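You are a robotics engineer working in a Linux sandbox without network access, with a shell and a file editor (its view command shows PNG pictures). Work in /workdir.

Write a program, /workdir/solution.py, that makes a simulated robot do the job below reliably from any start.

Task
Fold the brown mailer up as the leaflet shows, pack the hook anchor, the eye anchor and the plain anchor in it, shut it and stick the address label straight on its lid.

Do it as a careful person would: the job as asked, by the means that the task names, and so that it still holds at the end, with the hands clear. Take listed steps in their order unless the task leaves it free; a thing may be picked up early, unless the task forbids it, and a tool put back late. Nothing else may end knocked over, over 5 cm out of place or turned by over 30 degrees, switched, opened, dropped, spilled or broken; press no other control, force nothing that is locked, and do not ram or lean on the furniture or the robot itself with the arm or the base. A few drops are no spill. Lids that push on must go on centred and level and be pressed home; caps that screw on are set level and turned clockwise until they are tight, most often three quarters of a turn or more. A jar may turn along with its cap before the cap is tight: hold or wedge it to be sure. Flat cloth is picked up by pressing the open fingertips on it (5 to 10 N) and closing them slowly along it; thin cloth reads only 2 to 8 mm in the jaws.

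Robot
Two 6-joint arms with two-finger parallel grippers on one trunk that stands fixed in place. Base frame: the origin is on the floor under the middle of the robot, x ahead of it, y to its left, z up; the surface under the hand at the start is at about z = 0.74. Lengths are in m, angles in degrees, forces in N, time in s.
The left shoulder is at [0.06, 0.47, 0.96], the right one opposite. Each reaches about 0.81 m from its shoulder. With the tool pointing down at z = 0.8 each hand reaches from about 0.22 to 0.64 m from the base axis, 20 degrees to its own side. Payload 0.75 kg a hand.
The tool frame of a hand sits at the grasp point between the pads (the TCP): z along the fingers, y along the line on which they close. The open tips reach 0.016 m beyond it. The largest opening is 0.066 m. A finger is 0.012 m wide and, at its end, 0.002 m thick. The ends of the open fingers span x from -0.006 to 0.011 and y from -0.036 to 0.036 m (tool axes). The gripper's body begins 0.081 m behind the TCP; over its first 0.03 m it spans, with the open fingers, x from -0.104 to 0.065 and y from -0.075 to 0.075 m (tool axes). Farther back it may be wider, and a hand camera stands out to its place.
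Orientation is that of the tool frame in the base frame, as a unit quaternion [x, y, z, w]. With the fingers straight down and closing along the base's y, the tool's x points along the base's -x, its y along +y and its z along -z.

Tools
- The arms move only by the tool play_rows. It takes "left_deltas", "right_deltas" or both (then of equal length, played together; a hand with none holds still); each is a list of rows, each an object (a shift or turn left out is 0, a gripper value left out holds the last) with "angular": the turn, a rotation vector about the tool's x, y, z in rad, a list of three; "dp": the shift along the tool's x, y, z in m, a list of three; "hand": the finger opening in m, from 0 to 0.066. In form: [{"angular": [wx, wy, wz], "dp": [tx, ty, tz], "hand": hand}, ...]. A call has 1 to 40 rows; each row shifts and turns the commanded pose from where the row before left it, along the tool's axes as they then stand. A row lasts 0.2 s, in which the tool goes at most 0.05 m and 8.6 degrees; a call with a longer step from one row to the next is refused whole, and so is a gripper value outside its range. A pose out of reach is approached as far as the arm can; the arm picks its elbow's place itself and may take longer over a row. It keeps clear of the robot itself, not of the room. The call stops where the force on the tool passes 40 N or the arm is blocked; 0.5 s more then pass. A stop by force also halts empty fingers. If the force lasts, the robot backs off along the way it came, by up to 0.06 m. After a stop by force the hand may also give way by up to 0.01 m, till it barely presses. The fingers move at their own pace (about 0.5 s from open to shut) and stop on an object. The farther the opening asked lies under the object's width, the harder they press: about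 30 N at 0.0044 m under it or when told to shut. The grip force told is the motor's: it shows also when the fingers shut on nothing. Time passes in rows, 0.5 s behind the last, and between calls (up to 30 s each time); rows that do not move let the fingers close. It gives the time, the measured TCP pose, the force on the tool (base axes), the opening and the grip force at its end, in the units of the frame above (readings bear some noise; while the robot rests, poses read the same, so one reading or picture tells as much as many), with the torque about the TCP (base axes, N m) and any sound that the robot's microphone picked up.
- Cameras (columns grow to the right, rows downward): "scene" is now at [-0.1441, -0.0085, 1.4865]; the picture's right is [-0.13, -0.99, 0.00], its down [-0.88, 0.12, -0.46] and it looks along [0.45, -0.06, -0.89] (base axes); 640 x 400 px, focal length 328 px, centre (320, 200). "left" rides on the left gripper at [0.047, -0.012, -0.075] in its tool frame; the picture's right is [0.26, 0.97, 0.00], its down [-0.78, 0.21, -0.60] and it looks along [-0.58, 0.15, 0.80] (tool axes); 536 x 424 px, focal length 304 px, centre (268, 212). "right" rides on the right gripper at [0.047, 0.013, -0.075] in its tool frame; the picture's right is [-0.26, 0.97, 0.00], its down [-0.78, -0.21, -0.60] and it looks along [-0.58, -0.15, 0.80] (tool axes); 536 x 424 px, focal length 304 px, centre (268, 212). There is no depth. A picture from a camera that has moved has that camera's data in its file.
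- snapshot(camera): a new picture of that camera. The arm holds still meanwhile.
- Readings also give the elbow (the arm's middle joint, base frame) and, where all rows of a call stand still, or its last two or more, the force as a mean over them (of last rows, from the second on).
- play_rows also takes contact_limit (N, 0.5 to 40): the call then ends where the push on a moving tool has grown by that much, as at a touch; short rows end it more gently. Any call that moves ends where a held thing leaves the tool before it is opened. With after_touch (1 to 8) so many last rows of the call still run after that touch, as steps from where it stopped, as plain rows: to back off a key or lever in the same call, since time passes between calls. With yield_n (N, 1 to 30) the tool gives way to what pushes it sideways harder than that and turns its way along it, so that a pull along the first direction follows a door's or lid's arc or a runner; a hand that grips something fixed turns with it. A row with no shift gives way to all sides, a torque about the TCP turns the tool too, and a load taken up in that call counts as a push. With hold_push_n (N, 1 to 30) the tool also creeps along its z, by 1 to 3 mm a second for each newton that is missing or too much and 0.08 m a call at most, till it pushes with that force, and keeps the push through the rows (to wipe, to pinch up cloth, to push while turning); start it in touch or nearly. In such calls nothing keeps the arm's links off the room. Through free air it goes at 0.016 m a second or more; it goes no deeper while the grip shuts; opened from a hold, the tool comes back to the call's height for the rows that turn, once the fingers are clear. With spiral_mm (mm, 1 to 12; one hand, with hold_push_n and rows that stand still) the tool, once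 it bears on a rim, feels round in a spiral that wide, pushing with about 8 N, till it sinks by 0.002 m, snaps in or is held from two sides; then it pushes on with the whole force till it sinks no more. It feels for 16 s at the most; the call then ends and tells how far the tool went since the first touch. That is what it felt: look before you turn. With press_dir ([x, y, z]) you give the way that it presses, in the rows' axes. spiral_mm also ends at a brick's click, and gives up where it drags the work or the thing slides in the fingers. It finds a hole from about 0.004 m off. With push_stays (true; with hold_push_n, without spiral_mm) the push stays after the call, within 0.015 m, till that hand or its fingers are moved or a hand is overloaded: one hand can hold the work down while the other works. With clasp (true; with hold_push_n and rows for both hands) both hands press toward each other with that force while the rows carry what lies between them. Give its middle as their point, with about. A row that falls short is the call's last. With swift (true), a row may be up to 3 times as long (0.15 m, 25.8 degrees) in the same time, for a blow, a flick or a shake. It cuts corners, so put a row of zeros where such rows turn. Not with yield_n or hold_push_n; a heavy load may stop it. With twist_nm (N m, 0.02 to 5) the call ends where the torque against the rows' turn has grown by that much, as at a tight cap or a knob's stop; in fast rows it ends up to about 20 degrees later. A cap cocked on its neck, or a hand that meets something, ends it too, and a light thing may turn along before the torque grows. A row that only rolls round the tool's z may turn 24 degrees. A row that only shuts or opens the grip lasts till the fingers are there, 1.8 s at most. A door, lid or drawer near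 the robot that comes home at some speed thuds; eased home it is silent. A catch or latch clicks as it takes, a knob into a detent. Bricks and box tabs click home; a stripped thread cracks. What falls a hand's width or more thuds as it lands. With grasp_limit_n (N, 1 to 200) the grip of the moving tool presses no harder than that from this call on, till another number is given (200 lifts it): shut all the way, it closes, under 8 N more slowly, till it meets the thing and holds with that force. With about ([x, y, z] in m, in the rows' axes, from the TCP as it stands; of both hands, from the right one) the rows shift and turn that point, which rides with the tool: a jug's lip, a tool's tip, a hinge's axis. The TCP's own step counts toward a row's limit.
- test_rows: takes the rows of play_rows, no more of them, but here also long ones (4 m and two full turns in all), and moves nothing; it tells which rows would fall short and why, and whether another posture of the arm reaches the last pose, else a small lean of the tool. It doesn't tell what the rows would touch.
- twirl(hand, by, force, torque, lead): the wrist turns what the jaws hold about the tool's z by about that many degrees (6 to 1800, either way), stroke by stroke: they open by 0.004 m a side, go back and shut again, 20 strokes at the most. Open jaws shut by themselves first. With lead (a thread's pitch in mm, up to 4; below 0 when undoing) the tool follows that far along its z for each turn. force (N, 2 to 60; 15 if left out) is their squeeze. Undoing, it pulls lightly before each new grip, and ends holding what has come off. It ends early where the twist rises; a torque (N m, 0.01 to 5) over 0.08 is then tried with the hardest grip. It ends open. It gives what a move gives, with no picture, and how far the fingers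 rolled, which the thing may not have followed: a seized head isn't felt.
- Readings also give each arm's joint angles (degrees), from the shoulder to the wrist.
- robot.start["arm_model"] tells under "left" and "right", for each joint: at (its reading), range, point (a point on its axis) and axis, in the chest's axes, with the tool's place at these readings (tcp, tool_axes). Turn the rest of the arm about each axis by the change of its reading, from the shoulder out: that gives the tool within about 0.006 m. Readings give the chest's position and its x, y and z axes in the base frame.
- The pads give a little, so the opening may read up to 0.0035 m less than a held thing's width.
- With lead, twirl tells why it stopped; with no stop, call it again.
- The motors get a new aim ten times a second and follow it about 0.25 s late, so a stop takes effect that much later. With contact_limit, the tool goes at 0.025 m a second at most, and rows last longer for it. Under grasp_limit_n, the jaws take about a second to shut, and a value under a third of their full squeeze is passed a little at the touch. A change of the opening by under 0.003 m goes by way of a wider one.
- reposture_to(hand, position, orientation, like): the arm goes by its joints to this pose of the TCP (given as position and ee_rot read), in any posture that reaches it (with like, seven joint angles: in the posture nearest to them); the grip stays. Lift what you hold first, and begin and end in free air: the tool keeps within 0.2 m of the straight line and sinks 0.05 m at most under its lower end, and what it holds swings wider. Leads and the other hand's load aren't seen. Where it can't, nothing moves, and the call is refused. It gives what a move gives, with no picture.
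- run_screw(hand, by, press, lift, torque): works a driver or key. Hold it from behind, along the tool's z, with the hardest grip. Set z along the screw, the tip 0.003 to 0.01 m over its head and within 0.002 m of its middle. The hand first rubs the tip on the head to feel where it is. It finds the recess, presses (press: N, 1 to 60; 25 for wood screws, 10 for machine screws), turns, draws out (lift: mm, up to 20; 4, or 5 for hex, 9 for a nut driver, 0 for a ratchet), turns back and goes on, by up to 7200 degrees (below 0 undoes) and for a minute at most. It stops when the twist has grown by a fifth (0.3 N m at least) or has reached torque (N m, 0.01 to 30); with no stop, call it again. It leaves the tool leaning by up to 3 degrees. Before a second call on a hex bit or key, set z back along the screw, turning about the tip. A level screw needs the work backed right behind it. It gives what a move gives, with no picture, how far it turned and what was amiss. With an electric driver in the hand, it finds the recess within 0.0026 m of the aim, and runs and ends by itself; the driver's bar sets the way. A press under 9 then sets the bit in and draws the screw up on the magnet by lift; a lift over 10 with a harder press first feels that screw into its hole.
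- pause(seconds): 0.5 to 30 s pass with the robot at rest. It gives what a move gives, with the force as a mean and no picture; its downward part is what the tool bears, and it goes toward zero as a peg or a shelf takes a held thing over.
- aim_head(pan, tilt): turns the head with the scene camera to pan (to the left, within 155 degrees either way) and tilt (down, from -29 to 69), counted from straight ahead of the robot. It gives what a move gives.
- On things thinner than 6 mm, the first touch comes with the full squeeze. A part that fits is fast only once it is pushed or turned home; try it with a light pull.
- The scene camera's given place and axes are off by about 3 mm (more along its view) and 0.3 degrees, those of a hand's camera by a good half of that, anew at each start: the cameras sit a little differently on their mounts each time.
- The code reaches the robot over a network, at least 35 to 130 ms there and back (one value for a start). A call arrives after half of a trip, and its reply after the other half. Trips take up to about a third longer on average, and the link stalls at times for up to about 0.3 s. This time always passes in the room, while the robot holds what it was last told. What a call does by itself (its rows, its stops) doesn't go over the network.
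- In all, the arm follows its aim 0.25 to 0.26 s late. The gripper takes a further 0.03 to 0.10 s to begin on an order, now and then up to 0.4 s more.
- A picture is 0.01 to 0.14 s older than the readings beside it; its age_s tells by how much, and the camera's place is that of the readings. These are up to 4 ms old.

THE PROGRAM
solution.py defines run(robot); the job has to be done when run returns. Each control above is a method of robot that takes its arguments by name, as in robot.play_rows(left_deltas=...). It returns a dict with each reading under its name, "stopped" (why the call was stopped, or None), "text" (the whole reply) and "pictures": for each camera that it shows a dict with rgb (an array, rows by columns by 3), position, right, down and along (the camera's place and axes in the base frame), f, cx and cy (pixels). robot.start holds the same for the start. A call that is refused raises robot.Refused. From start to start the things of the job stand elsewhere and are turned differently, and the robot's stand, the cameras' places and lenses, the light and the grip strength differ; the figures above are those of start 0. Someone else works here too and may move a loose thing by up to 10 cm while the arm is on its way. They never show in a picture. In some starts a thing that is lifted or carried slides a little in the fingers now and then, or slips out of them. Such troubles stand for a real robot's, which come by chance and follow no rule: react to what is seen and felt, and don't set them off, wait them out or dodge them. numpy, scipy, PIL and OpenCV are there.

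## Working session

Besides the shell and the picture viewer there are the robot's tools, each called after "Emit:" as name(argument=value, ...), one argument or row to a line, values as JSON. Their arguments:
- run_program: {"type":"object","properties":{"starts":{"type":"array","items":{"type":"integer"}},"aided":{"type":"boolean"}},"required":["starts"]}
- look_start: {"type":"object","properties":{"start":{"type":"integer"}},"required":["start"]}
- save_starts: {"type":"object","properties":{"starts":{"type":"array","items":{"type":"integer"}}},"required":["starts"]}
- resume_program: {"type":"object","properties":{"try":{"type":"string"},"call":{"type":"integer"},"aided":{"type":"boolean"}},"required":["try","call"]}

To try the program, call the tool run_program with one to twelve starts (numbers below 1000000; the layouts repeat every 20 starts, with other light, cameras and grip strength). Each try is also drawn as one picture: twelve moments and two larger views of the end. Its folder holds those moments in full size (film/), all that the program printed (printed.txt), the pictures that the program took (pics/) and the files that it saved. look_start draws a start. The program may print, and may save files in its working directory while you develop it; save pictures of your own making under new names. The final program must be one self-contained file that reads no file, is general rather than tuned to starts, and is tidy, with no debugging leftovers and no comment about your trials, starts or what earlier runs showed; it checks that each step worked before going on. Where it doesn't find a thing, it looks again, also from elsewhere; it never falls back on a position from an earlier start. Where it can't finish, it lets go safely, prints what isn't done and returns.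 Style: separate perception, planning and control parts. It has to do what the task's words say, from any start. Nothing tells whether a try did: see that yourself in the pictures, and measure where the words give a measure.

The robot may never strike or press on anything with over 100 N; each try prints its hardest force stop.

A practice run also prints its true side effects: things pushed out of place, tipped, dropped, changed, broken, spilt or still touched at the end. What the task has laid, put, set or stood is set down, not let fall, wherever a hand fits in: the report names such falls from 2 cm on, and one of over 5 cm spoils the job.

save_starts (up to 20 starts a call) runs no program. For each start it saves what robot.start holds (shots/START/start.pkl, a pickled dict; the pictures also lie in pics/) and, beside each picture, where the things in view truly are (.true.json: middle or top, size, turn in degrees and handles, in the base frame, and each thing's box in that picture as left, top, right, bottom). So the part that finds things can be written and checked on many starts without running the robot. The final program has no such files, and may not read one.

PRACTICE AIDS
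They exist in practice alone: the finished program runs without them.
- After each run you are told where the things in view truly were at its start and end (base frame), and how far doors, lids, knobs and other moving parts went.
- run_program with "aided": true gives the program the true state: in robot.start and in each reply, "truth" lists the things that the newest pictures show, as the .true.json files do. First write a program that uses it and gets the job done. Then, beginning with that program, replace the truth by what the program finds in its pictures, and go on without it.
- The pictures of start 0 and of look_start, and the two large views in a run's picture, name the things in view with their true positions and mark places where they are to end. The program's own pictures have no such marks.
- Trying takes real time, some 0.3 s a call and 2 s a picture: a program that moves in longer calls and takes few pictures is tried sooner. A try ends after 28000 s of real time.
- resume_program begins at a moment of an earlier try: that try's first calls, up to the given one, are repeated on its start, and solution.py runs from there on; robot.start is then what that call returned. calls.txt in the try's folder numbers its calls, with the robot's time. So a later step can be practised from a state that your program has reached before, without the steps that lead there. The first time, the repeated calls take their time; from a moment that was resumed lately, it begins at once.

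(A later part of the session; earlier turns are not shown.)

```bash
cd /workdir; cat src/b_percept.py
```

```text
# ======================================================================================
# Perception
# ======================================================================================

class View:
    """A picture with its camera, whose pose is in the base frame."""

    def __init__(self, picture):
        axes = np.column_stack([picture[key] for key in ('right', 'down', 'along')])
        self.pose = Pose(1000 * vec(*picture['position']), Rotation.from_matrix(axes).as_matrix())
        self.f, self.centre = picture['f'], vec(picture['cx'], picture['cy']) - 0.5
        self.rgb = np.asarray(picture['rgb'])[..., :3].astype(np.float32)
        log = np.log(self.rgb + 6)
        self.light = log.mean(2)
        self.warmth = log[..., 0] - log[..., 2]
        smooth = cv2.GaussianBlur(self.rgb, (0, 0), 1)
        black = (smooth.max(2) < 75) & (smooth[..., 0] < 1.25 * smooth[..., 2] + 14)
        black = cv2.morphologyEx(black.astype(np.uint8), cv2.MORPH_OPEN, np.ones((7, 7)))
        self.robot = cv2.dilate(black, np.ones((9, 9))).astype(np.float32)

    def pixels(self, points):
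        """Pixels of points given in the camera's frame."""
        return points[..., :2] / np.maximum(points[..., 2:], 1) * self.f + self.centre

    def project(self, points):
        return self.pixels(self.pose.inv(points))

    def cast(self, pixels, height):
        """Where the rays through pixels meet a level plane."""
        pixels = np.asarray(pixels, float)
        rays = np.concatenate([(pixels - self.centre) / self.f, np.ones_like(pixels[..., :1])], -1)
        rays = rays @ self.pose.R.T
        return self.pose.p + rays * (height - self.pose.p[2]) / rays[..., 2:]

    @staticmethod
    def sample(image, pixels, outside=np.nan):
        flat = pixels.reshape(len(pixels), -1, 2).astype(np.float32)
        values = cv2.remap(image, flat[..., 0], flat[..., 1], cv2.INTER_LINEAR,
                           borderValue=(outside,) * 4)
        return values.reshape(pixels.shape[:-1] + image.shape[2:])


def build_marks():
    """The visible lines of each panel: (start, end, whether it is a line on the card)."""
    marks = {name: [] for name in PANELS}
    for name, panel in PANELS.items():
        creases = [other for key, other in PANELS.items() if name in (key, other.parent)
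                   and other.parent is not None]
        outline = np.c_[panel.outline, np.full(len(panel.outline), CARD / 2)]
        if np.cross(outline, np.roll(outline, -1, 0))[:, 2].sum() < 0:
            outline = outline[::-1]
        for a, b in zip(outline, np.roll(outline, -1, 0)):
            on = [c for c in creases
                  if np.abs(np.cross(np.array([a, b]) - c.point, c.axis)).max() < 0.1]
            if not on or on[0] is panel:
                marks[name].append((a, b, bool(on)))
    return marks


MARKS = build_marks()


def hidden(points, eye, angles, owners):
    """Which points of the mailer another of its panels hides from the eye."""
    result = np.zeros(len(points), bool)
    for index, (name, panel) in enumerate(PANELS.items()):
        flat = folded(name, angles).inv
        p, e = flat(points) - CARD / 2 * Z, flat(eye) - CARD / 2 * Z
        crosses = (p[:, 2] * e[2] < 0) & (owners != index)
        for i in np.flatnonzero(crosses & ~result):
            hit = p[i] + (e - p[i]) * p[i, 2] / (p[i, 2] - e[2])
            result[i] = cv2.pointPolygonTest(panel.outline.astype(np.float32),
                                             (hit[0], hit[1]), True) > -1.5
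    return result


class Probes:
    """Short pieces of the mailer's lines, and how the picture looks across each of them."""

    def __init__(self, view, seen, angles, reach, panels):
        """`seen` is the mailer's pose in the camera's frame; `reach` is in pixels."""
        self.view, self.names = view, list(PANELS)
        eye, rows = seen.inv.p, []
        for name in panels:
            place = folded(name, angles)
            face = np.sign(place.inv(eye)[2] - CARD / 2)
            for a, b, ridge in MARKS[name]:
                along, length = unit(b - a), np.linalg.norm(b - a)
                share = np.linspace(0, 1, int(length) + 2)[:, None]
                dense = a + share * (b - a) + face * CARD / 2 * Z
                local = seen(place(dense))
                pixels = view.pixels(local)
                walked = np.r_[0, np.cumsum(np.linalg.norm(np.diff(pixels, axis=0), axis=1))]
                cell = np.floor(walked / max(walked[-1], 1) * 0.999 * round(walked[-1] / 14))
                for k in np.unique(cell) if walked[-1] > 7 else ():
                    i = int(np.median(np.flatnonzero(cell == k)))
                    if local[i, 2] > 30 and (np.abs(pixels[i] / view.centre - 1) < 1).all():
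                        rows.append((self.names.index(name), dense[i], along, ridge))
        self.count = len(rows)
        if not rows:
            return
        self.owner, self.flat, along, self.ridge = map(np.array, zip(*rows))
        points = self.place(self.flat, angles)
        self.origin = view.pixels(seen(points))
        tangent = view.pixels(seen(self.place(self.flat + 0.5 * along, angles))) - self.origin
        tangent /= np.linalg.norm(tangent, axis=1, keepdims=True)
        self.normal = tangent @ [[0, 1], [-1, 0]]
        outward = view.pixels(seen(self.place(self.flat + np.cross(along, Z), angles)))
        self.normal *= np.sign(((outward - self.origin) * self.normal).sum(1))[:, None]
        rim = view.pixels(seen(self.place(self.flat * [1, 1, -1] + CARD * Z, angles)))
        shows_rim = ((rim - self.origin) * self.normal).sum(1) > 1.5
        self.offsets = np.arange(-reach - 6, reach + 6.1, 0.5)
        grid = (self.origin[:, None, None] + self.offsets[:, None, None] * self.normal[:, None, None]
                + np.linspace(-6, 6, 7)[:, None] * tangent[:, None, None])
        self.free = ((view.sample(view.robot, grid, 1).max(2) < 0.5)
                     & ~hidden(points, eye, angles, self.owner)[:, None])
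        self.strength = self.respond(grid, shows_rim) * ndimage.minimum_filter1d(self.free, 9, 1)

    def place(self, flat, angles):
        points = np.empty_like(flat)
        for index in np.unique(self.owner):
            points[self.owner == index] = folded(self.names[index], angles)(flat[self.owner == index])
        return points

    def respond(self, grid, shows_rim):
        """0 to 1 across each piece: how much it looks like a dark line, or like an edge."""
        light, warmth = (self.view.sample(image, grid, 0).mean(2)
                         for image in (self.view.light, self.view.warmth))
        line = ndimage.gaussian_filter1d(light, 7, 1) - ndimage.gaussian_filter1d(light, 2, 1)
        step, tint = (ndimage.gaussian_filter1d(x, 2.2, 1, order=1) for x in (light, warmth))
        step = np.where(shows_rim[:, None] & (step > 0), 0, step)
        raw = np.where(self.ridge[:, None], line / 0.02, np.hypot(step / 0.012, tint / 0.010))
        peaks = (raw == ndimage.maximum_filter1d(raw, 5, 1)) & (raw > 0.3)
        return peaks * raw ** 2 / (1 + raw ** 2)

    def shifts(self, seen, angles):
        """How far each piece lies from where it was probed, across its line."""
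        pixels = self.view.pixels(seen(self.place(self.flat, angles)))
        return ((pixels - self.origin) * self.normal).sum(1)

    def match(self, shifts, spread):
        """The likeliest line near each piece, and the belief in it."""
        near = self.strength * np.exp(-0.5 * ((self.offsets - shifts[:, None]) / spread) ** 2)
        total = near.sum(1)
        return (near @ self.offsets) / np.maximum(total, 1e-9), total / (total + 0.15)

    def score(self, shifts, spread=1.5):
        """How well each piece lies on a line; NaN where the picture can't tell."""
        near = self.strength * np.exp(-0.5 * ((self.offsets - shifts[:, None]) / spread) ** 2)
        index = np.clip(np.searchsorted(self.offsets, shifts), 0, len(self.offsets) - 1)
        return np.where(self.free[np.arange(self.count), index], near.max(1), np.nan)


def nudged(pose, x):
    """A pose shifted by x[:3] and turned by x[3:6] in its own axes."""
    return pose @ Pose(x[:3], from_rotvec(np.radians(x[3:6])))


def slope(function, x, h=0.01):
    base = function(x)
    return np.column_stack([(function(x + h * e) - base) / h for e in np.eye(len(x))])


Fit = namedtuple('Fit', 'x information score pieces')


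def track(view, seen, angles, prior, loose=(), panels=PANELS, start=None, spreads=(10, 5, 2.5)):
    """Fits the mailer to a picture: a nudge of `seen`, then changes of the loose creases.

    `prior` is the covariance of these."""
    def state(x):
        changed = {name: angles.get(name, 0) + d for name, d in zip(loose, x[6:])}
        return nudged(seen, x), {**angles, **changed}

    x = np.zeros(len(prior)) if start is None else start
    stiffness = np.linalg.inv(prior)
    for spread in spreads:
        probes = Probes(view, *state(x), round(2.5 * spread), panels)
        if probes.count < 8:
            return Fit(x, 0 * prior, 0, 0)
        x0, J = x, slope(lambda y: probes.shifts(*state(y)), x)
        for width in np.geomspace(spread, 0.5 * spread, 8):
            found, belief = probes.match(J @ (x - x0), width)
            information = J.T * belief @ J / max(2.0, 0.6 * width) ** 2
            pull = J.T * belief @ (found + J @ x0) / max(2.0, 0.6 * width) ** 2
            x = np.linalg.solve(information + stiffness, pull)
    scores = probes.score(J @ (x - x0))
    pieces = int(np.isfinite(scores).sum())
    return Fit(x, information, np.nansum(scores) / max(pieces, 1), pieces)


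def nominal_mount(side):
    """A hand camera's pose from the fingertips."""
    axes = [[0.2563 * side, 0.9666, 0], [-0.7754, 0.2059 * side, -0.597],
            [-0.577, 0.1528 * side, 0.8023]]
    return Pose(vec(43.6, -12.45 * side, -91.5), Rotation.from_matrix(np.transpose(axes)).as_matrix())


FINGER_OUTLINE = np.array([[6.8, 40.4, -11.5], [5.1, 32.9, 0.5], [-4.95, 32.6, -0.2],
                           [-9.65, 33.95, -12.2]])


def measure_mount(view, side):
    """Where a hand camera truly sits, from the outline of the open fingertips."""
    nominal = nominal_mount(side)
    light = cv2.GaussianBlur(np.exp(view.light), (0, 0), 1.2)

    def misfit(shift):
        total = 0
        for flip in (1, -1):
            corners = view.pixels(Pose(nominal.p + shift, nominal.R).inv(FINGER_OUTLINE * [1, flip, 1]))
            for a, b in zip(corners, corners[1:]):
                normal = unit(b - a) @ [[0, 1], [-1, 0]]
                normal *= np.sign((a - corners.mean(0)) @ normal)
                line = np.linspace(a, b, 9)[1:-1]
                outer, inner = view.sample(light, np.array([line + normal, line - normal]), 0)
                total += np.mean(outer - inner)
        return 0.2 * shift @ shift - total

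    guesses = np.mgrid[-3:4:1.5, -3:4:1.5, -3:4:3].reshape(3, -1).T
    best = minimize(misfit, min(guesses, key=misfit) + 0.3, method='Powell', options={'xtol': 0.01})
    return Pose(nominal.p + best.x, nominal.R)


class Belief:
    """A Kalman filter over both arms' joint offsets and the mailer's place (x, y, z, yaw)."""

    JOINTS = {LEFT: slice(0, 6), RIGHT: slice(6, 12)}
    PLACE = slice(12, 16)

    def __init__(self):
        self.x = np.r_[np.zeros(14), TABLE, 0]
        self.P = np.diag(np.r_[[0.6, 0.6, 0.6, 2.5, 2, 3] * 2, 8, 8, 2, 2] ** 2)
        self.mount = {side: nominal_mount(side) for side in HAND}
        self.angles = {}

    def offsets(self, side):
        return self.x[self.JOINTS[side]].copy()

    @staticmethod
    def place_of(x):
        return Pose(x[12:15].copy(), turn(Z, x[15]))

    @property
    def place(self):
        return self.place_of(self.x)

    def put(self, pose, shift, spin):
        """The mailer is about at this pose, give or take so many mm and degrees."""
        self.x[[12, 13, 15]] = pose.p[0], pose.p[1], pose.yaw
        self.P[[12, 13, 15], [12, 13, 15]] += vec(shift, shift, spin) ** 2

    def doubt(self, shift, spin):
        self.put(self.place, shift, spin)

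    def camera(self, side, q, x=None):
        x = self.x if x is None else x
        return forward(side, q + x[self.JOINTS[side]]) @ self.mount[side]

    def see(self, view, side, q, loose=None, panels=PANELS):
        """Takes in a hand camera's picture if the mailer is found in it.

        `loose` maps creases whose angles are to be measured to their doubt in degrees."""
        loose = loose or {}
        joints = np.arange(16)[self.JOINTS[side]]
        P = self.P.copy()
        P[joints, joints] += vec(0.05, 0.06, 0.06, 0.15, 0.12, 0.15) ** 2
        seen = self.camera(side, q).inv @ self.place

        def nudge(x):
            change = seen.inv @ self.camera(side, q, x).inv @ self.place_of(x)
            return np.r_[change.p, np.degrees(rotvec(change.R))]

        H = slope(nudge, self.x)
        prior = np.diag(np.r_[np.zeros(6), list(loose.values())] ** 2)
        prior[:6, :6] = H @ P @ H.T + np.diag([0.04] * 3 + [0.005] * 3)
        fit = search(view, seen, self.angles, prior, list(loose), panels)
        if found(fit):
            gain = P @ H.T @ np.linalg.inv(prior[:6, :6])
            after = np.linalg.inv(np.linalg.inv(prior) + fit.information)
            self.x = self.x + gain @ fit.x[:6]
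            self.P = P - gain @ (prior - after)[:6, :6] @ gain.T
            for name, change in zip(loose, fit.x[6:]):
                self.angles[name] = self.angles.get(name, 0) + change
        return fit


def found(fit):
    return fit.score > 0.5 and fit.pieces >= 25


def search(view, seen, angles, prior, loose=(), panels=PANELS):
    """Tracks the mailer from the expected pose and, where that is unsure, from others."""
    def merit(fit):
        return (fit.score - 0.3) * fit.pieces - 0.3 * fit.x @ np.linalg.solve(prior, fit.x)

    best = track(view, seen, angles, prior, loose, panels)
    draws = np.random.default_rng(0).multivariate_normal(0 * best.x, prior, 6)
    for start in np.vstack([0 * best.x, draws]):
        if best.score > 0.6 and best.pieces >= 25:
            break
        fit = track(view, seen, angles, prior, loose, panels, start, (24, 12, 6, 2.5))
        best = max(best, fit, key=merit)
    return best
```

```bash
cd /workdir; cat src/c_control.py; cat src/z_dev.py; sed -n '/^def run/,$p' solution.py
```

```text
# ======================================================================================
# Control
# ======================================================================================

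class Failed(Exception):
    """A step of the job could not be done."""


# A way point of the fingertips' midpoint; what is left out stays as it was. Speed is in
# mm a row, and force is what the tips are to exert there.
Way = namedtuple('Way', 'p R gap speed force', defaults=(None,) * 5)

OPEN = 66.0
JOINT_LAG = vec(0.40, 0.60, 0.58, 0.25, 0.2, 0.4)       # degrees lost to friction
JOINT_STIFFNESS = vec(48, 265, 240, 10.4, 37, 10.4)     # N m per radian


class Arm:
    """What is known of one arm; makes the rows that bring it to true poses."""

    def __init__(self, side, reading):
        self.side, self.name = side, HAND[side]
        self.offsets = np.zeros(6)      # true joint angles less the read ones
        self.bias = np.zeros(6)         # commanded lead that makes up for sag
        self.update(reading)
        self.gap = self.width
        self.resync()

    def update(self, reading):
        name = self.name
        self.read = Pose(1000 * vec(*reading[name + '_position']),
                         Rotation.from_quat(reading[name + '_ee_rot']).as_matrix())
        self.width = 1000 * reading[name + '_width']
        self.felt = vec(*reading[name + '_ft_force'])
        q = np.delete(reading[name + '_joint angles'], 2)
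        J = jacobian(self.side, q) * np.pi / 180
        self.q = q + np.linalg.pinv(J) @ (self.read(TIP) - forward(self.side, q).p)

    def resync(self):
        """After a stop, the robot's command is the pose that it reads."""
        self.command, self.goal, self.q_goal = self.read, self.pose, self.q
        self.slack, self.force = np.zeros(6), np.zeros(3)

    def calibrate(self, offsets):
        self.offsets = offsets
        self.goal = forward(self.side, self.q_goal + offsets)

    @property
    def pose(self):
        return forward(self.side, self.q + self.offsets)

    def row_to(self, goal, gap, force):
        q = inverse(self.side, goal, self.q_goal)
        if q is None or (q < JOINT_LOW).any() or (q > JOINT_HIGH).any():
            raise Failed(f'a pose is out of the {self.name} arm\'s reach')
        q = q - self.offsets
        self.slack = np.clip(self.slack + (q - self.q_goal) / 0.08, -1, 1)
        if force.any() and np.allclose(q, self.q_goal):
            self.slack *= 0.3
        push = np.degrees(jacobian(self.side, q).T @ force / 1000 / JOINT_STIFFNESS)
        command = (forward(self.side, q + JOINT_LAG * self.slack + self.bias + push)
                   @ Pose(-TIP, np.eye(3)))
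        step = self.command.inv @ command
        self.command, self.goal, self.q_goal = command, goal, q
        self.gap, self.force = gap, force
        return {'dp': (step.p / 1000).tolist(), 'angular': rotvec(step.R).tolist(),
                'hand': gap / 1000}

    def learn(self):
        if not self.force.any():
            self.bias = self.bias + 0.7 * (self.q_goal - self.q)


class Arms:
    """Moves the hands along way points given in a frame of choice."""

    SPEED, TURN_RATE, FORCE_RATE, MOST_ROWS = 35.0, 6.5, 6.0, 40

    def __init__(self, robot):
        self.robot = robot
        self.arm = {side: Arm(side, robot.start) for side in HAND}
        self.frame = WORLD
        self.clicks = 0

    def at(self, side):
        """Where the fingertips are, by the readings."""
        return self.frame.inv @ self.arm[side].pose

    def goal(self, side):
        return self.frame.inv @ self.arm[side].goal

    def take(self, reply):
        for arm in self.arm.values():
            arm.update(reply)
        self.clicks += reply['text'].count('click')
        return reply

    def wait(self, seconds):
        self.take(self.robot.pause(seconds=seconds))

    def rows(self, side, way):
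        """How many rows a way point takes, and the function that makes the i-th of n."""
        arm, frame = self.arm[side], self.frame
        start, gap0, force0 = arm.goal, arm.gap, arm.force
        shift = np.zeros(3) if way.p is None else frame(way.p) - start.p
        spin = np.zeros(3) if way.R is None else rotvec(start.R.T @ frame.R @ way.R)
        gap = gap0 if way.gap is None else way.gap
        force = force0 if way.force is None else frame.R @ way.force
        count = max(1, np.linalg.norm(shift) / (way.speed or self.SPEED),
                    np.degrees(np.linalg.norm(spin)) / self.TURN_RATE,
                    np.linalg.norm(force - force0) / self.FORCE_RATE)

        def row(share):
            goal = Pose(start.p + share * shift, start.R @ from_rotvec(share * spin))
            return arm.row_to(goal, gap0 + share * (gap - gap0),
                              force0 + share * (force - force0))

        return int(np.ceil(count - 1e-6)), row

    def play(self, paths, learn=False, **options):
        """Plays way points for one or both hands together. Tells whether all were played."""
        rows = {side: [] for side in paths}
        for i in range(max(map(len, paths.values()))):
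            legs = {side: self.rows(side, path[i] if i < len(path) else Way())
                    for side, path in paths.items()}
            count = max(n for n, _ in legs.values())
            for side, (_, row) in legs.items():
                rows[side] += [row((k + 1) / count) for k in range(count)]
        for i in range(0, len(rows[next(iter(rows))]), self.MOST_ROWS):
            deltas = {HAND[side] + '_deltas': rows[side][i:i + self.MOST_ROWS] for side in rows}
            reply = self.take(self.robot.play_rows(**deltas, **options))
            if reply['stopped'] or 'short' in reply['text']:
                for side in paths:
                    self.arm[side].resync()
                return False
        if learn:
            for side in paths:
                self.arm[side].learn()
        return True

    def move(self, side, *ways, **options):
        return self.play({side: ways}, **options)


# ---------------------------------------------------------------- development harness
import pickle, glob
from PIL import Image
np.set_printoptions(precision=1,suppress=True,linewidth=200)
SH={'front wall':'F','back wall':'B','lid':'Lid','tuck flap':'T','left front ear':'lfe','right front ear':'rfe','left back ear':'lbe','right back ear':'rbe','left outer wall':'Lo','right outer wall':'Ro','left wall top':'Lt','right wall top':'Rt','left inner wall':'Li','right inner wall':'Ri','left lid wing':'lw','right lid wing':'rw'}
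DQ18={LEFT:vec(-0.06,-0.24,0.36,1.01,-0.74,3.28),RIGHT:vec(0.38,0.39,-0.31,-1.88,0.39,1.56)}
class Spy:
    def __init__(s,robot,n=0):
        s.r=robot; s.start=robot.start; s.n=n; s.Refused=robot.Refused; s.T={}; s.seen=set(); s.note(robot.start); s.last=robot.start
    def note(s,r):
        if 'truth' in r:
            s.seen={t['name'] for t in r['truth']}
            for t in r['truth']: s.T[t['name']]=t
    def __getattr__(s,k):
        f=getattr(s.r,k)
        def g(**a):
            r=f(**a); s.n+=1; s.note(r); s.last=r
            x=[l for l in r['text'].split('\n') if any(w in l for w in('short','sound','click','thud','heard'))]
            if r['stopped'] or x: print('  !!',s.n,(r['stopped'] or '')[:110],[l[:150] for l in x])
            return r
        return g
    def ang(s,n):
        for k,v in SH.items():
            if v==n: return s.T['brown mailer '+k]['now']
    def box(s):
        t=s.T['brown mailer']; ti=s.T.get('brown mailer front wall')
        yaw=t['yaw']+90
        return on_table(1000*t['centre'][0],1000*t['centre'][1],yaw)
def log(A,tag='',sides=()):
    s=A.robot; o=f'{s.n} {tag}'
    for side in sides:
        p=A.at(side).p; e=p-A.goal(side).p; F=A.frame.R.T@A.arm[side].felt
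        o+=f" {HAND[side][0]}({p[0]:.0f},{p[1]:.0f},{p[2]:.0f}) e({e[0]:.0f},{e[1]:.0f},{e[2]:.0f}) F({F[0]:.0f},{F[1]:.0f},{F[2]:.0f}) w{A.arm[side].width:.1f}"
    o+=' | '+' '.join(f"{v}={s.T['brown mailer '+k]['now']:.0f}" for k,v in SH.items() if 'brown mailer '+k in s.seen and abs(s.T['brown mailer '+k]['now'])>1.5)
    if 'brown mailer' in s.seen:
        t=s.T['brown mailer']; c=A.frame.inv(1000*vec(*t['centre'])); o+=f" box({c[0]:.0f},{c[1]:.0f},{c[2]:.0f} y{wrap(t['yaw']+90-A.frame.yaw):.0f} t{t['tilt']})"
    print(o)
def snap(A,cam,name=None):
    r=A.robot.snapshot(camera=cam); c=r['pictures'][cam]
    if name:
        Image.fromarray(c['rgb']).save(name+'.png'); pickle.dump(dict(pic=c,truth=r.get('truth'),q={k:a.q for k,a in A.arm.items()},frame=tuple(A.frame),bel=pack(A.bel.__dict__),T=A.robot.T),open(name+'.pkl','wb'))
    return c
def pack(x):
    if isinstance(x,Pose): return ('POSE',x.p,x.R)
    if isinstance(x,dict): return {k:pack(v) for k,v in x.items()}
    return x
def unpack(x):
    if isinstance(x,tuple) and len(x)==3 and isinstance(x[0],str) and x[0]=='POSE': return Pose(x[1],x[2])
    if isinstance(x,dict): return {k:unpack(v) for k,v in x.items()}
    return x
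def save(A,tag='',extra=None):
    n=A.robot.n; pickle.dump(pack(dict(arm={k:a.__dict__ for k,a in A.arm.items()},frame=A.frame,T=A.robot.T,bel=A.bel.__dict__,extra=extra)),open(f'st{n}.pkl','wb')); print('## checkpoint',n,tag)
def load(robot,run,n):
    d=unpack(pickle.load(open(glob.glob(f'/workdir/runs/{run}*/st{n}.pkl')[0],'rb')))
    A=Arms.__new__(Arms); A.robot=Spy(robot,n); A.robot.T={**d['T'],**A.robot.T}; A.frame=d['frame']; A.clicks=0; A.arm={}; A.extra=d['extra']; A.bel=Belief(); A.bel.__dict__=d['bel']
    for k,v in d['arm'].items(): A.arm[k]=Arm.__new__(Arm); A.arm[k].__dict__=v
    return A
KEY={'F':'front','B':'back','Lid':'lid','T':'flap','lfe':('ear',-1,1),'rfe':('ear',-1,-1),'lbe':('ear',1,1),'rbe':('ear',1,-1),'Lo':('outer',1),'Ro':('outer',-1),'Lt':('top',1),'Rt':('top',-1),'Li':('inner',1),'Ri':('inner',-1),'lw':('wing',1),'rw':('wing',-1)}
def tangles(A): return {KEY[v]:A.robot.T['brown mailer '+k]['now'] for k,v in SH.items() if 'brown mailer '+k in A.robot.T}
def look(A,side,name=None,mount=False,loose=None):
    n=name or f'v{A.robot.n+1}'
    v=View(snap(A,HAND[side],n)); B=A.bel; B.angles=tangles(A)
    if mount: B.mount[side]=measure_mount(v,side); print('mount',B.mount[side].p-nominal_mount(side).p)
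    p0=A.at(side).p
    f=B.see(v,side,A.arm[side].q,loose)
    for k,a in A.arm.items(): a.calibrate(B.offsets(k))
    A.frame=B.place; t=A.robot.box()
    print(f'{A.robot.n} look {HAND[side][0]} {f.score:.2f} {f.pieces} tipshift',A.at(side).p-p0,'box-true',A.frame.p-t.p,round(A.frame.yaw-t.yaw,1))
    return f
def fresh(robot):
    A=Arms(Spy(robot)); A.bel=Belief()
    A.take(A.robot.aim_head(pan=0,tilt=60)); snap(A,'scene'); A.bel.put(A.robot.box(),0,0); A.frame=A.bel.place
    for i,(p,back,cl) in enumerate([((-10,130,110),(0,0.25,1),(0,1,0)),((10,120,70),(0.25,0.7,1),(1,0,0)),((60,140,50),(0,0.5,1),(0,1,0))]):
        A.play({s:[Way(vec(*p)*[1,s,1],tool(vec(*back)*[1,s,1],vec(*cl)*[s,1,1]),OPEN)] for s in HAND},learn=True)
        for s in HAND: look(A,s,mount=i==0)
    print(A.bel.offsets(LEFT),A.bel.offsets(RIGHT)); snap(A,'scene')
    return A
def rebox(A,shift=2,spin=1):
    snap(A,'scene'); A.bel.put(A.robot.box(),shift,spin); A.frame=A.bel.place
def go(A,side,*ways,tag='',quiet=False,**k):
    ok=A.move(side,*ways,**k)
    if not quiet: log(A,tag,[side])
    return ok
def hold(A,side,u,v,tilt=20,force=18,gap=OPEN,back=None,closing=None):
    R=tool(lean(side*V,tilt) if back is None else back,side*U if closing is None else closing)
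    A.move(side,Way(vec(u,v,90),R,gap,None,0*Z),Way(vec(u,v,20)),learn=True)
    go(A,side,Way(vec(u,v,5),speed=5),Way(force=-force*Z),tag='hold')
def unhold(A,side,z=90):
    p=A.at(side).p
    A.move(side,Way(force=0*Z),Way(vec(p[0],p[1],z),speed=20))
def pry(A,side,edge,out,radius,angle,tilt=20,closing=1,lg=False,push=4):
    """friction-lift with the outer fingertip"""
    back=lean(out,tilt); R=tool(back,closing*out); off=-closing*R[:,1]*OPEN/2
    P=lambda r,z:edge+r*out+z*Z+off
    A.move(side,Way(P(6,70),R,OPEN,None,0*Z),Way(P(6,16)),learn=True)
    look(A,side)
    A.move(side,Way(P(6,8),R),learn=True)
    go(A,side,Way(P(6,0.5),speed=3),Way(force=-4*Z),tag='touch')
    z=(A.at(side).p-off)[2]; print('touch z',round(z,1))
    go(A,side,Way(P(0,z),speed=2,force=-5*Z-2*out),Way(force=-4*Z-push*out),Way(force=-2*Z-push*out),tag='edge')
    W=[Way(P(radius*(cos(a)-1),z+radius*sin(a)),speed=3.5,force=-push*(1+a/120)*(cos(a)*out+sin(a)*Z)) for a in steps(0,angle,6)]
    if lg:
        for i in range(0,len(W),3): go(A,side,*W[i:i+3])
    else: go(A,side,*W,tag='arc')
    a=angle-8; r=radius+14
    go(A,side,Way(P(r*cos(a)-radius,z+r*sin(a)),speed=6,force=0*Z),Way(P(12,r*sin(a)+10),speed=20),tag='free')
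def run(robot):
    A=fresh(robot); save(A,'calibrated')
    A.move(RIGHT,Way(vec(40,-170,90)))
    hold(A,LEFT,15,35,force=22)
    T=on_table(310,25,0); rel=A.goal(LEFT); A.frame=T
    go(A,LEFT,Way(rel.p,rel.R,speed=6),tag='drag'); A.bel.put(T,6,3)
    save(A,'dragged')
    side=RIGHT; ear=('ear',BACK,side)
    pry(A,side,vec(80,-148,0),-V,53,90,tilt=25,closing=-1,lg=True)
    A.bel.doubt(2,1); look(A,side); snap(A,'scene'); save(A,'ear up')
    if A.robot.ang('rbe')<10: return
    psi=35
    def G(th,ph,back=0):
        T=folded(ear,{'back':th,ear:ph}); b=cos(psi)*side*V+sin(psi)*U
        return T(vec(82,side*115,1.5)+back*b),T.R@tool(b,Z*-side)
    A.move(side,Way(*G(0,50,50),40),learn=True)
    go(A,side,Way(*G(0,50,0),speed=8),tag='in')
    go(A,side,Way(gap=0),Way(),Way(),Way(),tag='pinch')
    snap(A,'right','pinch'); snap(A,'scene'); save(A,'pinched')
    for th,ph in ((20,45),(40,30),(60,15),(80,0),(95,-15),(95,-30)):
        go(A,side,Way(*G(th,ph),speed=4),tag=f'{th},{ph}')
    snap(A,'scene','up')
    go(A,side,Way(*G(70,0),speed=4),tag='back')
    go(A,side,Way(gap=30),Way(),Way(*G(65,0,50),speed=10),tag='out')
    snap(A,'scene','end'); save(A,'end')
```

View /workdir/start0/pics/000_scene.png

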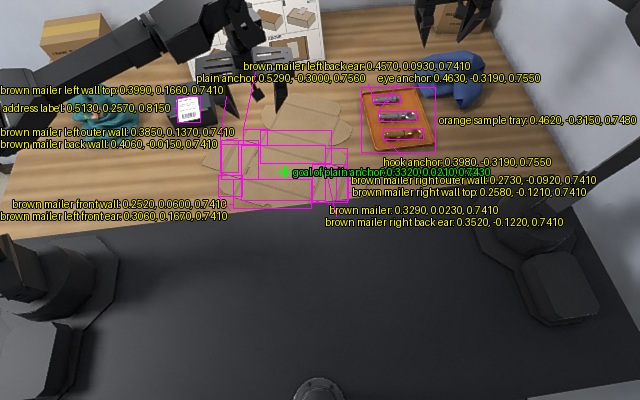

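```bash
cd /workdir; ls v runs runs/018*; cat dev/clear.py; cat dev/pv.py; cat mont.py; cat shots/0/pics/000_scene.true.json | head -c 3500
```

```text
runs:
002_start0
003_start0
004_start18
005_start18
006_start18
007_start18
008_start18
009_start18
010_start18
011_start18
012_start18
013_start18
014_start18
015_start18
016_start18
017_start18
018_start18

runs/018_start18:
calls.txt
film
film.png
pics
printed.txt
solution.py
st12.pkl
st16.pkl
st29.pkl
v10.pkl
v10.png
v11.pkl
v11.png
v18.pkl
v18.png
v28.pkl
v28.png
v4.pkl
v4.png
v5.pkl
v5.png
v7.pkl
v7.png
v8.pkl
v8.png

v:
a.png
b.png
g0.png
g45c.png
g90.png
g90c.png
gm90.png
leaf1.png
leaf2.png
leaf3.png
leaf4.png
# offline clearance checker
import sys; sys.path.insert(0,'/workdir/src')
exec(open('/workdir/src/a_geom.py').read()); exec(open('/workdir/src/c_control.py').read())
np.set_printoptions(precision=1,suppress=True,linewidth=200)
def poly_pts(o,step=4):
    lo,hi=o.min(0),o.max(0); g=np.stack(np.meshgrid(np.arange(lo[0],hi[0],step),np.arange(lo[1],hi[1],step)),-1).reshape(-1,2)
    c=o.astype(np.float32); g=g[[cv2.pointPolygonTest(c,(float(a),float(b)),False)>=0 for a,b in g]]
    e=np.vstack([np.linspace(a,b,int(np.linalg.norm(b-a)/2)+2) for a,b in zip(o,np.roll(o,-1,0))])
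    P=np.vstack([g,e]); return np.c_[P,np.full(len(P),1.5)]
PTS={n:poly_pts(p.outline) for n,p in PANELS.items()}
BOXES={'rail':((-34.5,25.5),(-75,75),(92,122)),'housing':((-106.5,-30),(-35,35),(100,150)),'cam':((25,60),(-25,25),(80,104)),'body':((-34,30),(-45,45),(122,216))}
def gdist(P,g,smin=0):
    x,y,s=P[:,0],abs(P[:,1])-g/2,-P[:,2]; D={}
    D['finger']=np.max([smin-s,s-92,(abs(x)-5-.36*s)*.94,abs(x)-30,.096*np.maximum(s-10,0)-y,(y-2-.46*s)*.91,y-30],0)
    for n,b in BOXES.items():
        d=np.stack([np.maximum(r[0]-c,c-r[1]) for r,c in zip(b,(x,P[:,1],s))]); D[n]=np.where(d.max(0)>0,np.linalg.norm(np.maximum(d,0),axis=0),d.max(0))
    return D
def gpts(g):
    P=[]
    for s in np.arange(0,93,6.):
        for sg in (1,-1):
            for a in (1,0,-1):
                w=min(30,5+.36*s); P+=[(a*w,sg*(g/2+.096*max(s-10,0)),-s),(a*w,sg*(g/2+min(30,2+.46*s)),-s)]
    for b in BOXES.values():
        G=np.stack(np.meshgrid(*[np.linspace(r[0],r[1],int((r[1]-r[0])/12)+2) for r in b]),-1).reshape(-1,3)*[1,1,-1]; P+=list(G)
    return np.array(P)
def nm(n): return n if isinstance(n,str) else n[0]+''.join('+' if k>0 else '-' for k in n[1:])
Q0={1:vec(40,20,90,0,60,40),-1:vec(40,20,90,0,60,40)}
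def check(side,p,R,g,angles={},box=on_table(320,0,0),other=None,lim=12,smin=6,q0=None,show=True,tag=''):
    T=Pose(np.asarray(p,float),R); out={}
    for n in PANELS:
        D=gdist(T.inv(folded(n,angles)(PTS[n])),g,smin)
        k=min(D,key=lambda k:D[k].min()); out[nm(n)+':'+k]=D[k].min()-1.5
    G=gpts(g); far=G[:,2]<-30; W=(box@T)(G)
    out['table']=W[far,2].min()-TABLE
    out['plate']=np.maximum(W[:,0]-180,W[:,2]-830).min()
    out['tray']=np.max([W[:,1]+230,W[:,2]-np.where(W[:,1]<-255,775,757),240-W[:,0]],0).min()
    out['feeder']=np.max([190-W[:,1],W[:,2]-817,345-W[:,0]],0).min()
    if other is not None:
        D=gdist(T.inv(Pose(np.asarray(other[0],float),other[1])(gpts(other[2]))),g); out['other']=min(d.min() for d in D.values())-10
    q=inverse(side,box@T,Q0[side] if q0 is None else q0)
    if show: print(tag,np.round(p),'q',None if q is None else np.round(q).astype(int),' '.join(f'{k}={v:.0f}' for k,v in out.items() if v<lim))
    return out,q
import sys,pickle,time,glob,json
from PIL import Image
for f in ('a_geom','b_percept','c_control'): exec(open(f'/workdir/src/{f}.py').read())
np.set_printoptions(precision=1,suppress=True,linewidth=200)
DQ18={LEFT:vec(-0.06,-0.24,0.36,1.01,-0.74,3.28),RIGHT:vec(0.38,0.39,-0.31,-1.88,0.39,1.56)}
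def draw(view,seen,angles,sc=1,panels=PANELS):
    im=cv2.resize(view.rgb.astype(np.uint8),None,fx=sc,fy=sc,interpolation=cv2.INTER_CUBIC)
    P=Probes(view,seen,angles,4,panels)
    if P.count:
        s=P.score(np.zeros(P.count))
        for o,k in zip(P.origin,s):
            if np.isfinite(k): cv2.circle(im,tuple(np.round((o+.5)*sc-.5).astype(int)),1,(0,255,0) if k>.3 else (255,0,0),-1)
    return im
def grid(ims,cols,out='/workdir/v/a.png'):
    h=max(i.shape[0] for i in ims);w=max(i.shape[1] for i in ims)
    ims=[np.pad(i,((0,h-i.shape[0]),(0,w-i.shape[1]),(0,0))) for i in ims]
    while len(ims)%cols: ims.append(ims[0]*0)
    Image.fromarray(np.vstack([np.hstack(ims[i:i+cols]) for i in range(0,len(ims),cols)])).save(out)
def tbox(truth):
    for t in truth:
        if t['name']=='brown mailer': return on_table(1000*t['centre'][0],1000*t['centre'][1],t['yaw']+90)
import sys
from PIL import Image
def mont(files,out,cols=2,scale=1.0,crop=None):
    ims=[Image.open(f).convert('RGB') for f in files]
    if crop: ims=[i.crop(crop) for i in ims]
    ims=[i.resize((int(i.width*scale),int(i.height*scale)),Image.LANCZOS) for i in ims]
    w=max(i.width for i in ims);h=max(i.height for i in ims)
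    rows=(len(ims)+cols-1)//cols
    M=Image.new('RGB',(w*cols,h*rows))
    for k,i in enumerate(ims): M.paste(i,((k%cols)*w,(k//cols)*h))
    M.save(out)
if __name__=='__main__':
    mont(sys.argv[4:],sys.argv[1],int(sys.argv[2]),float(sys.argv[3]))
{"time_s": 0.0, "things": [{"name": "brown mailer", "centre": [0.329, 0.023, 0.741], "size": [0.196, 0.113, 0.003], "yaw": -116.0, "tilt": 0, "foot_top_z": [0.74, 0.743], "box": [241, 145, 325, 200]}, {"name": "hook anchor", "centre": [0.398, -0.319, 0.755], "size": [0.116, 0.038, 0.021], "yaw": -89.0, "tilt": 8, "foot_top_z": [0.736, 0.773], "box": [383, 128, 423, 139]}, {"name": "brown mailer inside", "top": [0.332, 0.021, 0.743], "size": [0.152, 0.086], "yaw": -116.0}, {"name": "eye anchor", "centre": [0.463, -0.319, 0.755], "size": [0.116, 0.04, 0.021], "yaw": -90.0, "tilt": 8, "foot_top_z": [0.736, 0.773], "box": [378, 111, 416, 121]}, {"name": "plain anchor", "centre": [0.529, -0.3, 0.756], "size": [0.08, 0.02, 0.021], "yaw": -90.0, "tilt": 5, "foot_top_z": [0.745, 0.767], "box": [372, 95, 400, 103]}, {"name": "address label", "centre": [0.513, 0.257, 0.815], "size": [0.055, 0.08, 0.0], "yaw": -82.0, "tilt": 0, "foot_top_z": [0.815, 0.816], "box": [177, 96, 200, 122]}, {"name": "brown mailer front wall", "centre": [0.252, 0.06, 0.741], "moves": "turns", "axis": [0.44, 0.9, 0.0], "pivot": [0.278, 0.048, 0.741], "now": 0.0, "shut_open": [90.0, 0.0], "box": [233, 179, 311, 208]}, {"name": "brown mailer left front ear", "centre": [0.306, 0.167, 0.741], "handles": [[0.318, 0.183, 0.741]], "moves": "turns", "axis": [0.9, -0.44, 0.0], "pivot": [0.293, 0.146, 0.741], "now": -0.0, "shut_open": [90.0, 0.0], "box": [218, 175, 242, 196]}, {"name": "brown mailer left outer wall", "centre": [0.385, 0.137, 0.741], "moves": "turns", "axis":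 [0.9, -0.44, 0.0], "pivot": [0.372, 0.111, 0.741], "now": -0.0, "shut_open": [90.0, 0.0], "box": [221, 140, 258, 179]}, {"name": "brown mailer back wall", "centre": [0.406, -0.015, 0.741], "moves": "turns", "axis": [-0.44, -0.9, 0.0], "pivot": [0.379, -0.002, 0.741], "now": -0.0, "shut_open": [90.0, 0.0], "box": [260, 130, 331, 163]}, {"name": "brown mailer right outer wall", "centre": [0.273, -0.092, 0.741], "moves": "turns", "axis": [-0.9, 0.44, 0.0], "pivot": [0.286, -0.066, 0.741], "now": -0.0, "shut_open": [90.0, 0.0], "box": [312, 164, 347, 202]}, {"name": "brown mailer left wall top", "centre": [0.399, 0.166, 0.741], "moves": "turns", "axis": [0.9, -0.44, 0.0], "pivot": [0.397, 0.163, 0.741], "now": 0.0, "shut_open": [90.0, 0.0], "box": [220, 140, 238, 172]}, {"name": "brown mailer right wall top", "centre": [0.258, -0.121, 0.741], "moves": "turns", "axis": [-0.9, 0.44, 0.0], "pivot": [0.26, -0.118, 0.741], "now": 0.0, "shut_open": [90.0, 0.0], "box": [336, 170, 348, 200]}, {"name": "orange sample tray", "centre": [0.462, -0.315, 0.748], "size": [0.17, 0.215, 0.016], "yaw": -90.0, "tilt": 0, "foot_top_z": [0.74, 0.756], "box": [361, 87, 435, 152]}, {"name": "brown mailer left back ear", "centre": [0.457, 0.093, 0.741], "handles": [[0.462, 0.113, 0.741]], "moves": "turns", "axis": [0.9, -0.44, 0.0], "pivot": [0.448, 0.07, 0.741], "now": 0.0, "shut_open": [90.0, 0.0], "box": [243, 129, 267, 145]}, {"name": "brown mailer right back ear", "centre": [0.352, -0.122, 0.741], "handles": [[0.34, -0.138, 0.741]], "moves": "turns", "axis": [-0.9, 0.44, 0.0], "pivot": [0.364, -0.1, 0.741], "now": 0.0, "shut_open": [90.0, 0.0], "box": [325, 148, 347, 168]}]}
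```

```bash
cd /workdir; python3 mont.py v/a.png 2 1.0 v/leaf1.png v/leaf2.png v/leaf3.png v/leaf4.png; python3 -c "
from PIL import Image
for i in range(1,5): print(Image.open(f'v/leaf{i}.png').size)"; cat runs/018*/printed.txt; cat runs/013*/printed.txt | head -60
```

```text
(536, 424)
(536, 424)
(536, 424)
(536, 424)
mount [-0.3 -1.2 -0.4]
4 look l 0.69 145 tipshift [-0.8 -2.9  0.1] box-true [-0.3 -0.7  0.2] -1.1
mount [-2.9  0.1  0.7]
5 look r 0.72 127 tipshift [-1.3 -3.5 -3.3] box-true [ 2.1 -0.   0.6] -0.5
7 look l 0.69 134 tipshift [-0.3  0.1  0.5] box-true [2.3 0.7 0.4] -0.8
8 look r 0.66 126 tipshift [-1.6  1.9  1.4] box-true [ 1.  -0.6  0.7] -0.9
10 look l 0.67 134 tipshift [ 0.4 -0.3  0.2] box-true [ 0.4 -0.8  0.5] -0.8
11 look r 0.68 130 tipshift [ 0.2 -0.3  0. ] box-true [ 0.3 -0.7  0.3] -0.8
[-0.1 -0.   0.   0.9 -0.8  2.7] [ 0.3 -0.   0.3 -1.7 -0.1  1.6]
## checkpoint 12 calibrated
15 hold l(13,36,5) e(-2,1,0) F(-3,2,21) w65.8 |  box(-0,1,1 y1 t0)
16 drag l(17,35,6) e(2,0,1) F(6,-13,16) w65.7 |  box(6,-7,1 y0 t0)
## checkpoint 16 dragged
18 look r 0.67 110 tipshift [-5.4  8.7 -0.1] box-true [ 0.8 -1.   0.3] -0.5
20 touch r(80,-125,15) e(-0,-1,1) F(-1,-1,6) w65.4 |  box(-1,1,1 y0 t0)
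touch z 1.1
21 edge r(77,-115,16) e(-3,3,1) F(-1,-5,2) w65.9 |  box(-1,3,1 y0 t0)
22  r(68,-100,33) e(-12,16,2) F(-1,-1,-6) w65.9 |  box(0,4,1 y1 t0)
23  r(68,-95,44) e(-12,13,-2) F(0,1,-6) w65.9 |  box(0,4,1 y1 t0)
24  r(69,-88,54) e(-11,8,-4) F(-2,-3,-4) w65.9 |  box(0,4,1 y1 t0)
25  r(72,-82,57) e(-8,-0,-9) F(-7,-8,2) w65.9 |  box(0,4,1 y1 t0)
26  r(78,-74,55) e(-2,-9,-13) F(-8,-7,2) w65.9 |  box(0,4,1 y1 t0)
27 free r(80,-131,88) e(-0,-1,-3) F(9,6,-4) w65.9 |  box(0,4,1 y1 t0)
28 look r 0.69 133 tipshift [-1.8 -4.2  0.2] box-true [ 0.  -1.2  0.3] -0.6
## checkpoint 29 ear up
3 snap s  box(0,0,1 y-89 t0)
5  r(19,-38,3.7) e(-1,2,1) F(-2,4,16) w0 |  box(0,0,1 y-89 t0)  
7  l(78,128,21.2) e(-2,-1,0) F(-1,-0,4) w65 |  box(0,0,1 y-89 t0)  
z 2.374921616968251
8  l(80,126,21.4) e(-0,2,0) F(-6,6,3) w66 |  box(0,0,1 y-89 t0)  
9  l(77,117,23.5) e(-3,-4,2) F(-6,15,5) w66 | Ro=1 box(-0,-1,1 y-89 t0)  
10  l(78,116,30.3) e(-2,-4,-0) F(1,8,-6) w66 | lbe=8 Ro=1 box(-0,-1,1 y-90 t0)  
11  l(78,113,39.5) e(-2,-4,0) F(4,7,-5) w66 | lbe=18 Ro=1 box(-0,-1,1 y-90 t0)  
12  l(78,110,47.1) e(-2,-4,-1) F(2,6,-5) w66 | lbe=27 Ro=1 box(-0,-1,1 y-90 t0)  
13  l(77,104,55.1) e(-3,-1,-4) F(1,4,-6) w66 | lbe=38 Ro=1 box(-0,-1,1 y-90 t0)  
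14  l(76,97,61.3) e(-4,3,-6) F(-0,5,-3) w66 | lbe=48 Ro=1 box(-0,-1,1 y-90 t0)  
15  l(76,88,67.7) e(-4,6,-5) F(-8,11,7) w66 | lbe=61 Ro=1 box(-0,-1,1 y-90 t0)  
16 snap a lbe=60 Ro=1 box(-0,-1,1 y-90 t0)
17  l(78,94,77.0) e(-2,4,-4) F(8,-8,-4) w66 | lbe=28 Ro=1 box(-0,-2,1 y-90 t0)  
18  l(81,140,49.2) e(1,2,0) F(2,-2,4) w66 | lbe=28 Ro=1 box(-0,-2,1 y-90 t0)  
19 wait | lbe=28 Ro=1 box(-0,-2,1 y-90 t0)  
20  l(80,134,27.9) e(0,1,1) F(-7,5,4) w0 | lbe=28 Ro=1 box(-0,-2,1 y-90 t0)  
21  l(80,161,5.2) e(0,1,-1) F(1,-2,4) w0 | lbe=21 Ro=1 box(-0,-2,1 y-90 t0)  
22  l(79,120,33.0) e(-1,2,-2) F(1,1,-8) w0 | lbe=56 Ro=1 box(-0,-2,1 y-90 t0)  
23  l(79,140,3.9) e(-1,5,-1) F(1,1,4) w0 | lbe=15 Ro=1 box(-0,-2,1 y-90 t0)  
rest 60 14.9
24  l(78,102,42.6) e(-2,3,1) F(-7,9,4) w0 | lbe=79 Ro=1 box(-0,-2,1 y-90 t0)  
25  l(79,137,5.8) e(-1,2,1) F(1,-3,4) w0 | lbe=38 Ro=1 box(-0,-2,1 y-90 t0)  
rest 90 38.2
26  l(82,90,41.7) e(2,5,1) F(-7,7,4) w0 | lbe=96 Ro=1 box(-0,-2,1 y-90 t0)  
27  l(79,137,6.4) e(-1,2,1) F(2,-2,5) w0 | lbe=47 Ro=1 box(-0,-2,1 y-90 t0)  
rest 110 47.3
28  l(82,76,36.8) e(2,3,2) F(-7,7,4) w0 | lbe=117 Ro=1 box(-0,-2,1 y-90 t0)  
29  l(78,136,6.4) e(-2,1,1) F(1,-1,4) w0 | lbe=59 Ro=1 box(-0,-2,1 y-90 t0)  
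rest 130 59.0
30 wait | lbe=59 Ro=1 box(-0,-2,1 y-90 t0)  
31 snap s2 lbe=59 Ro=1 box(-0,-2,1 y-90 t0)
```

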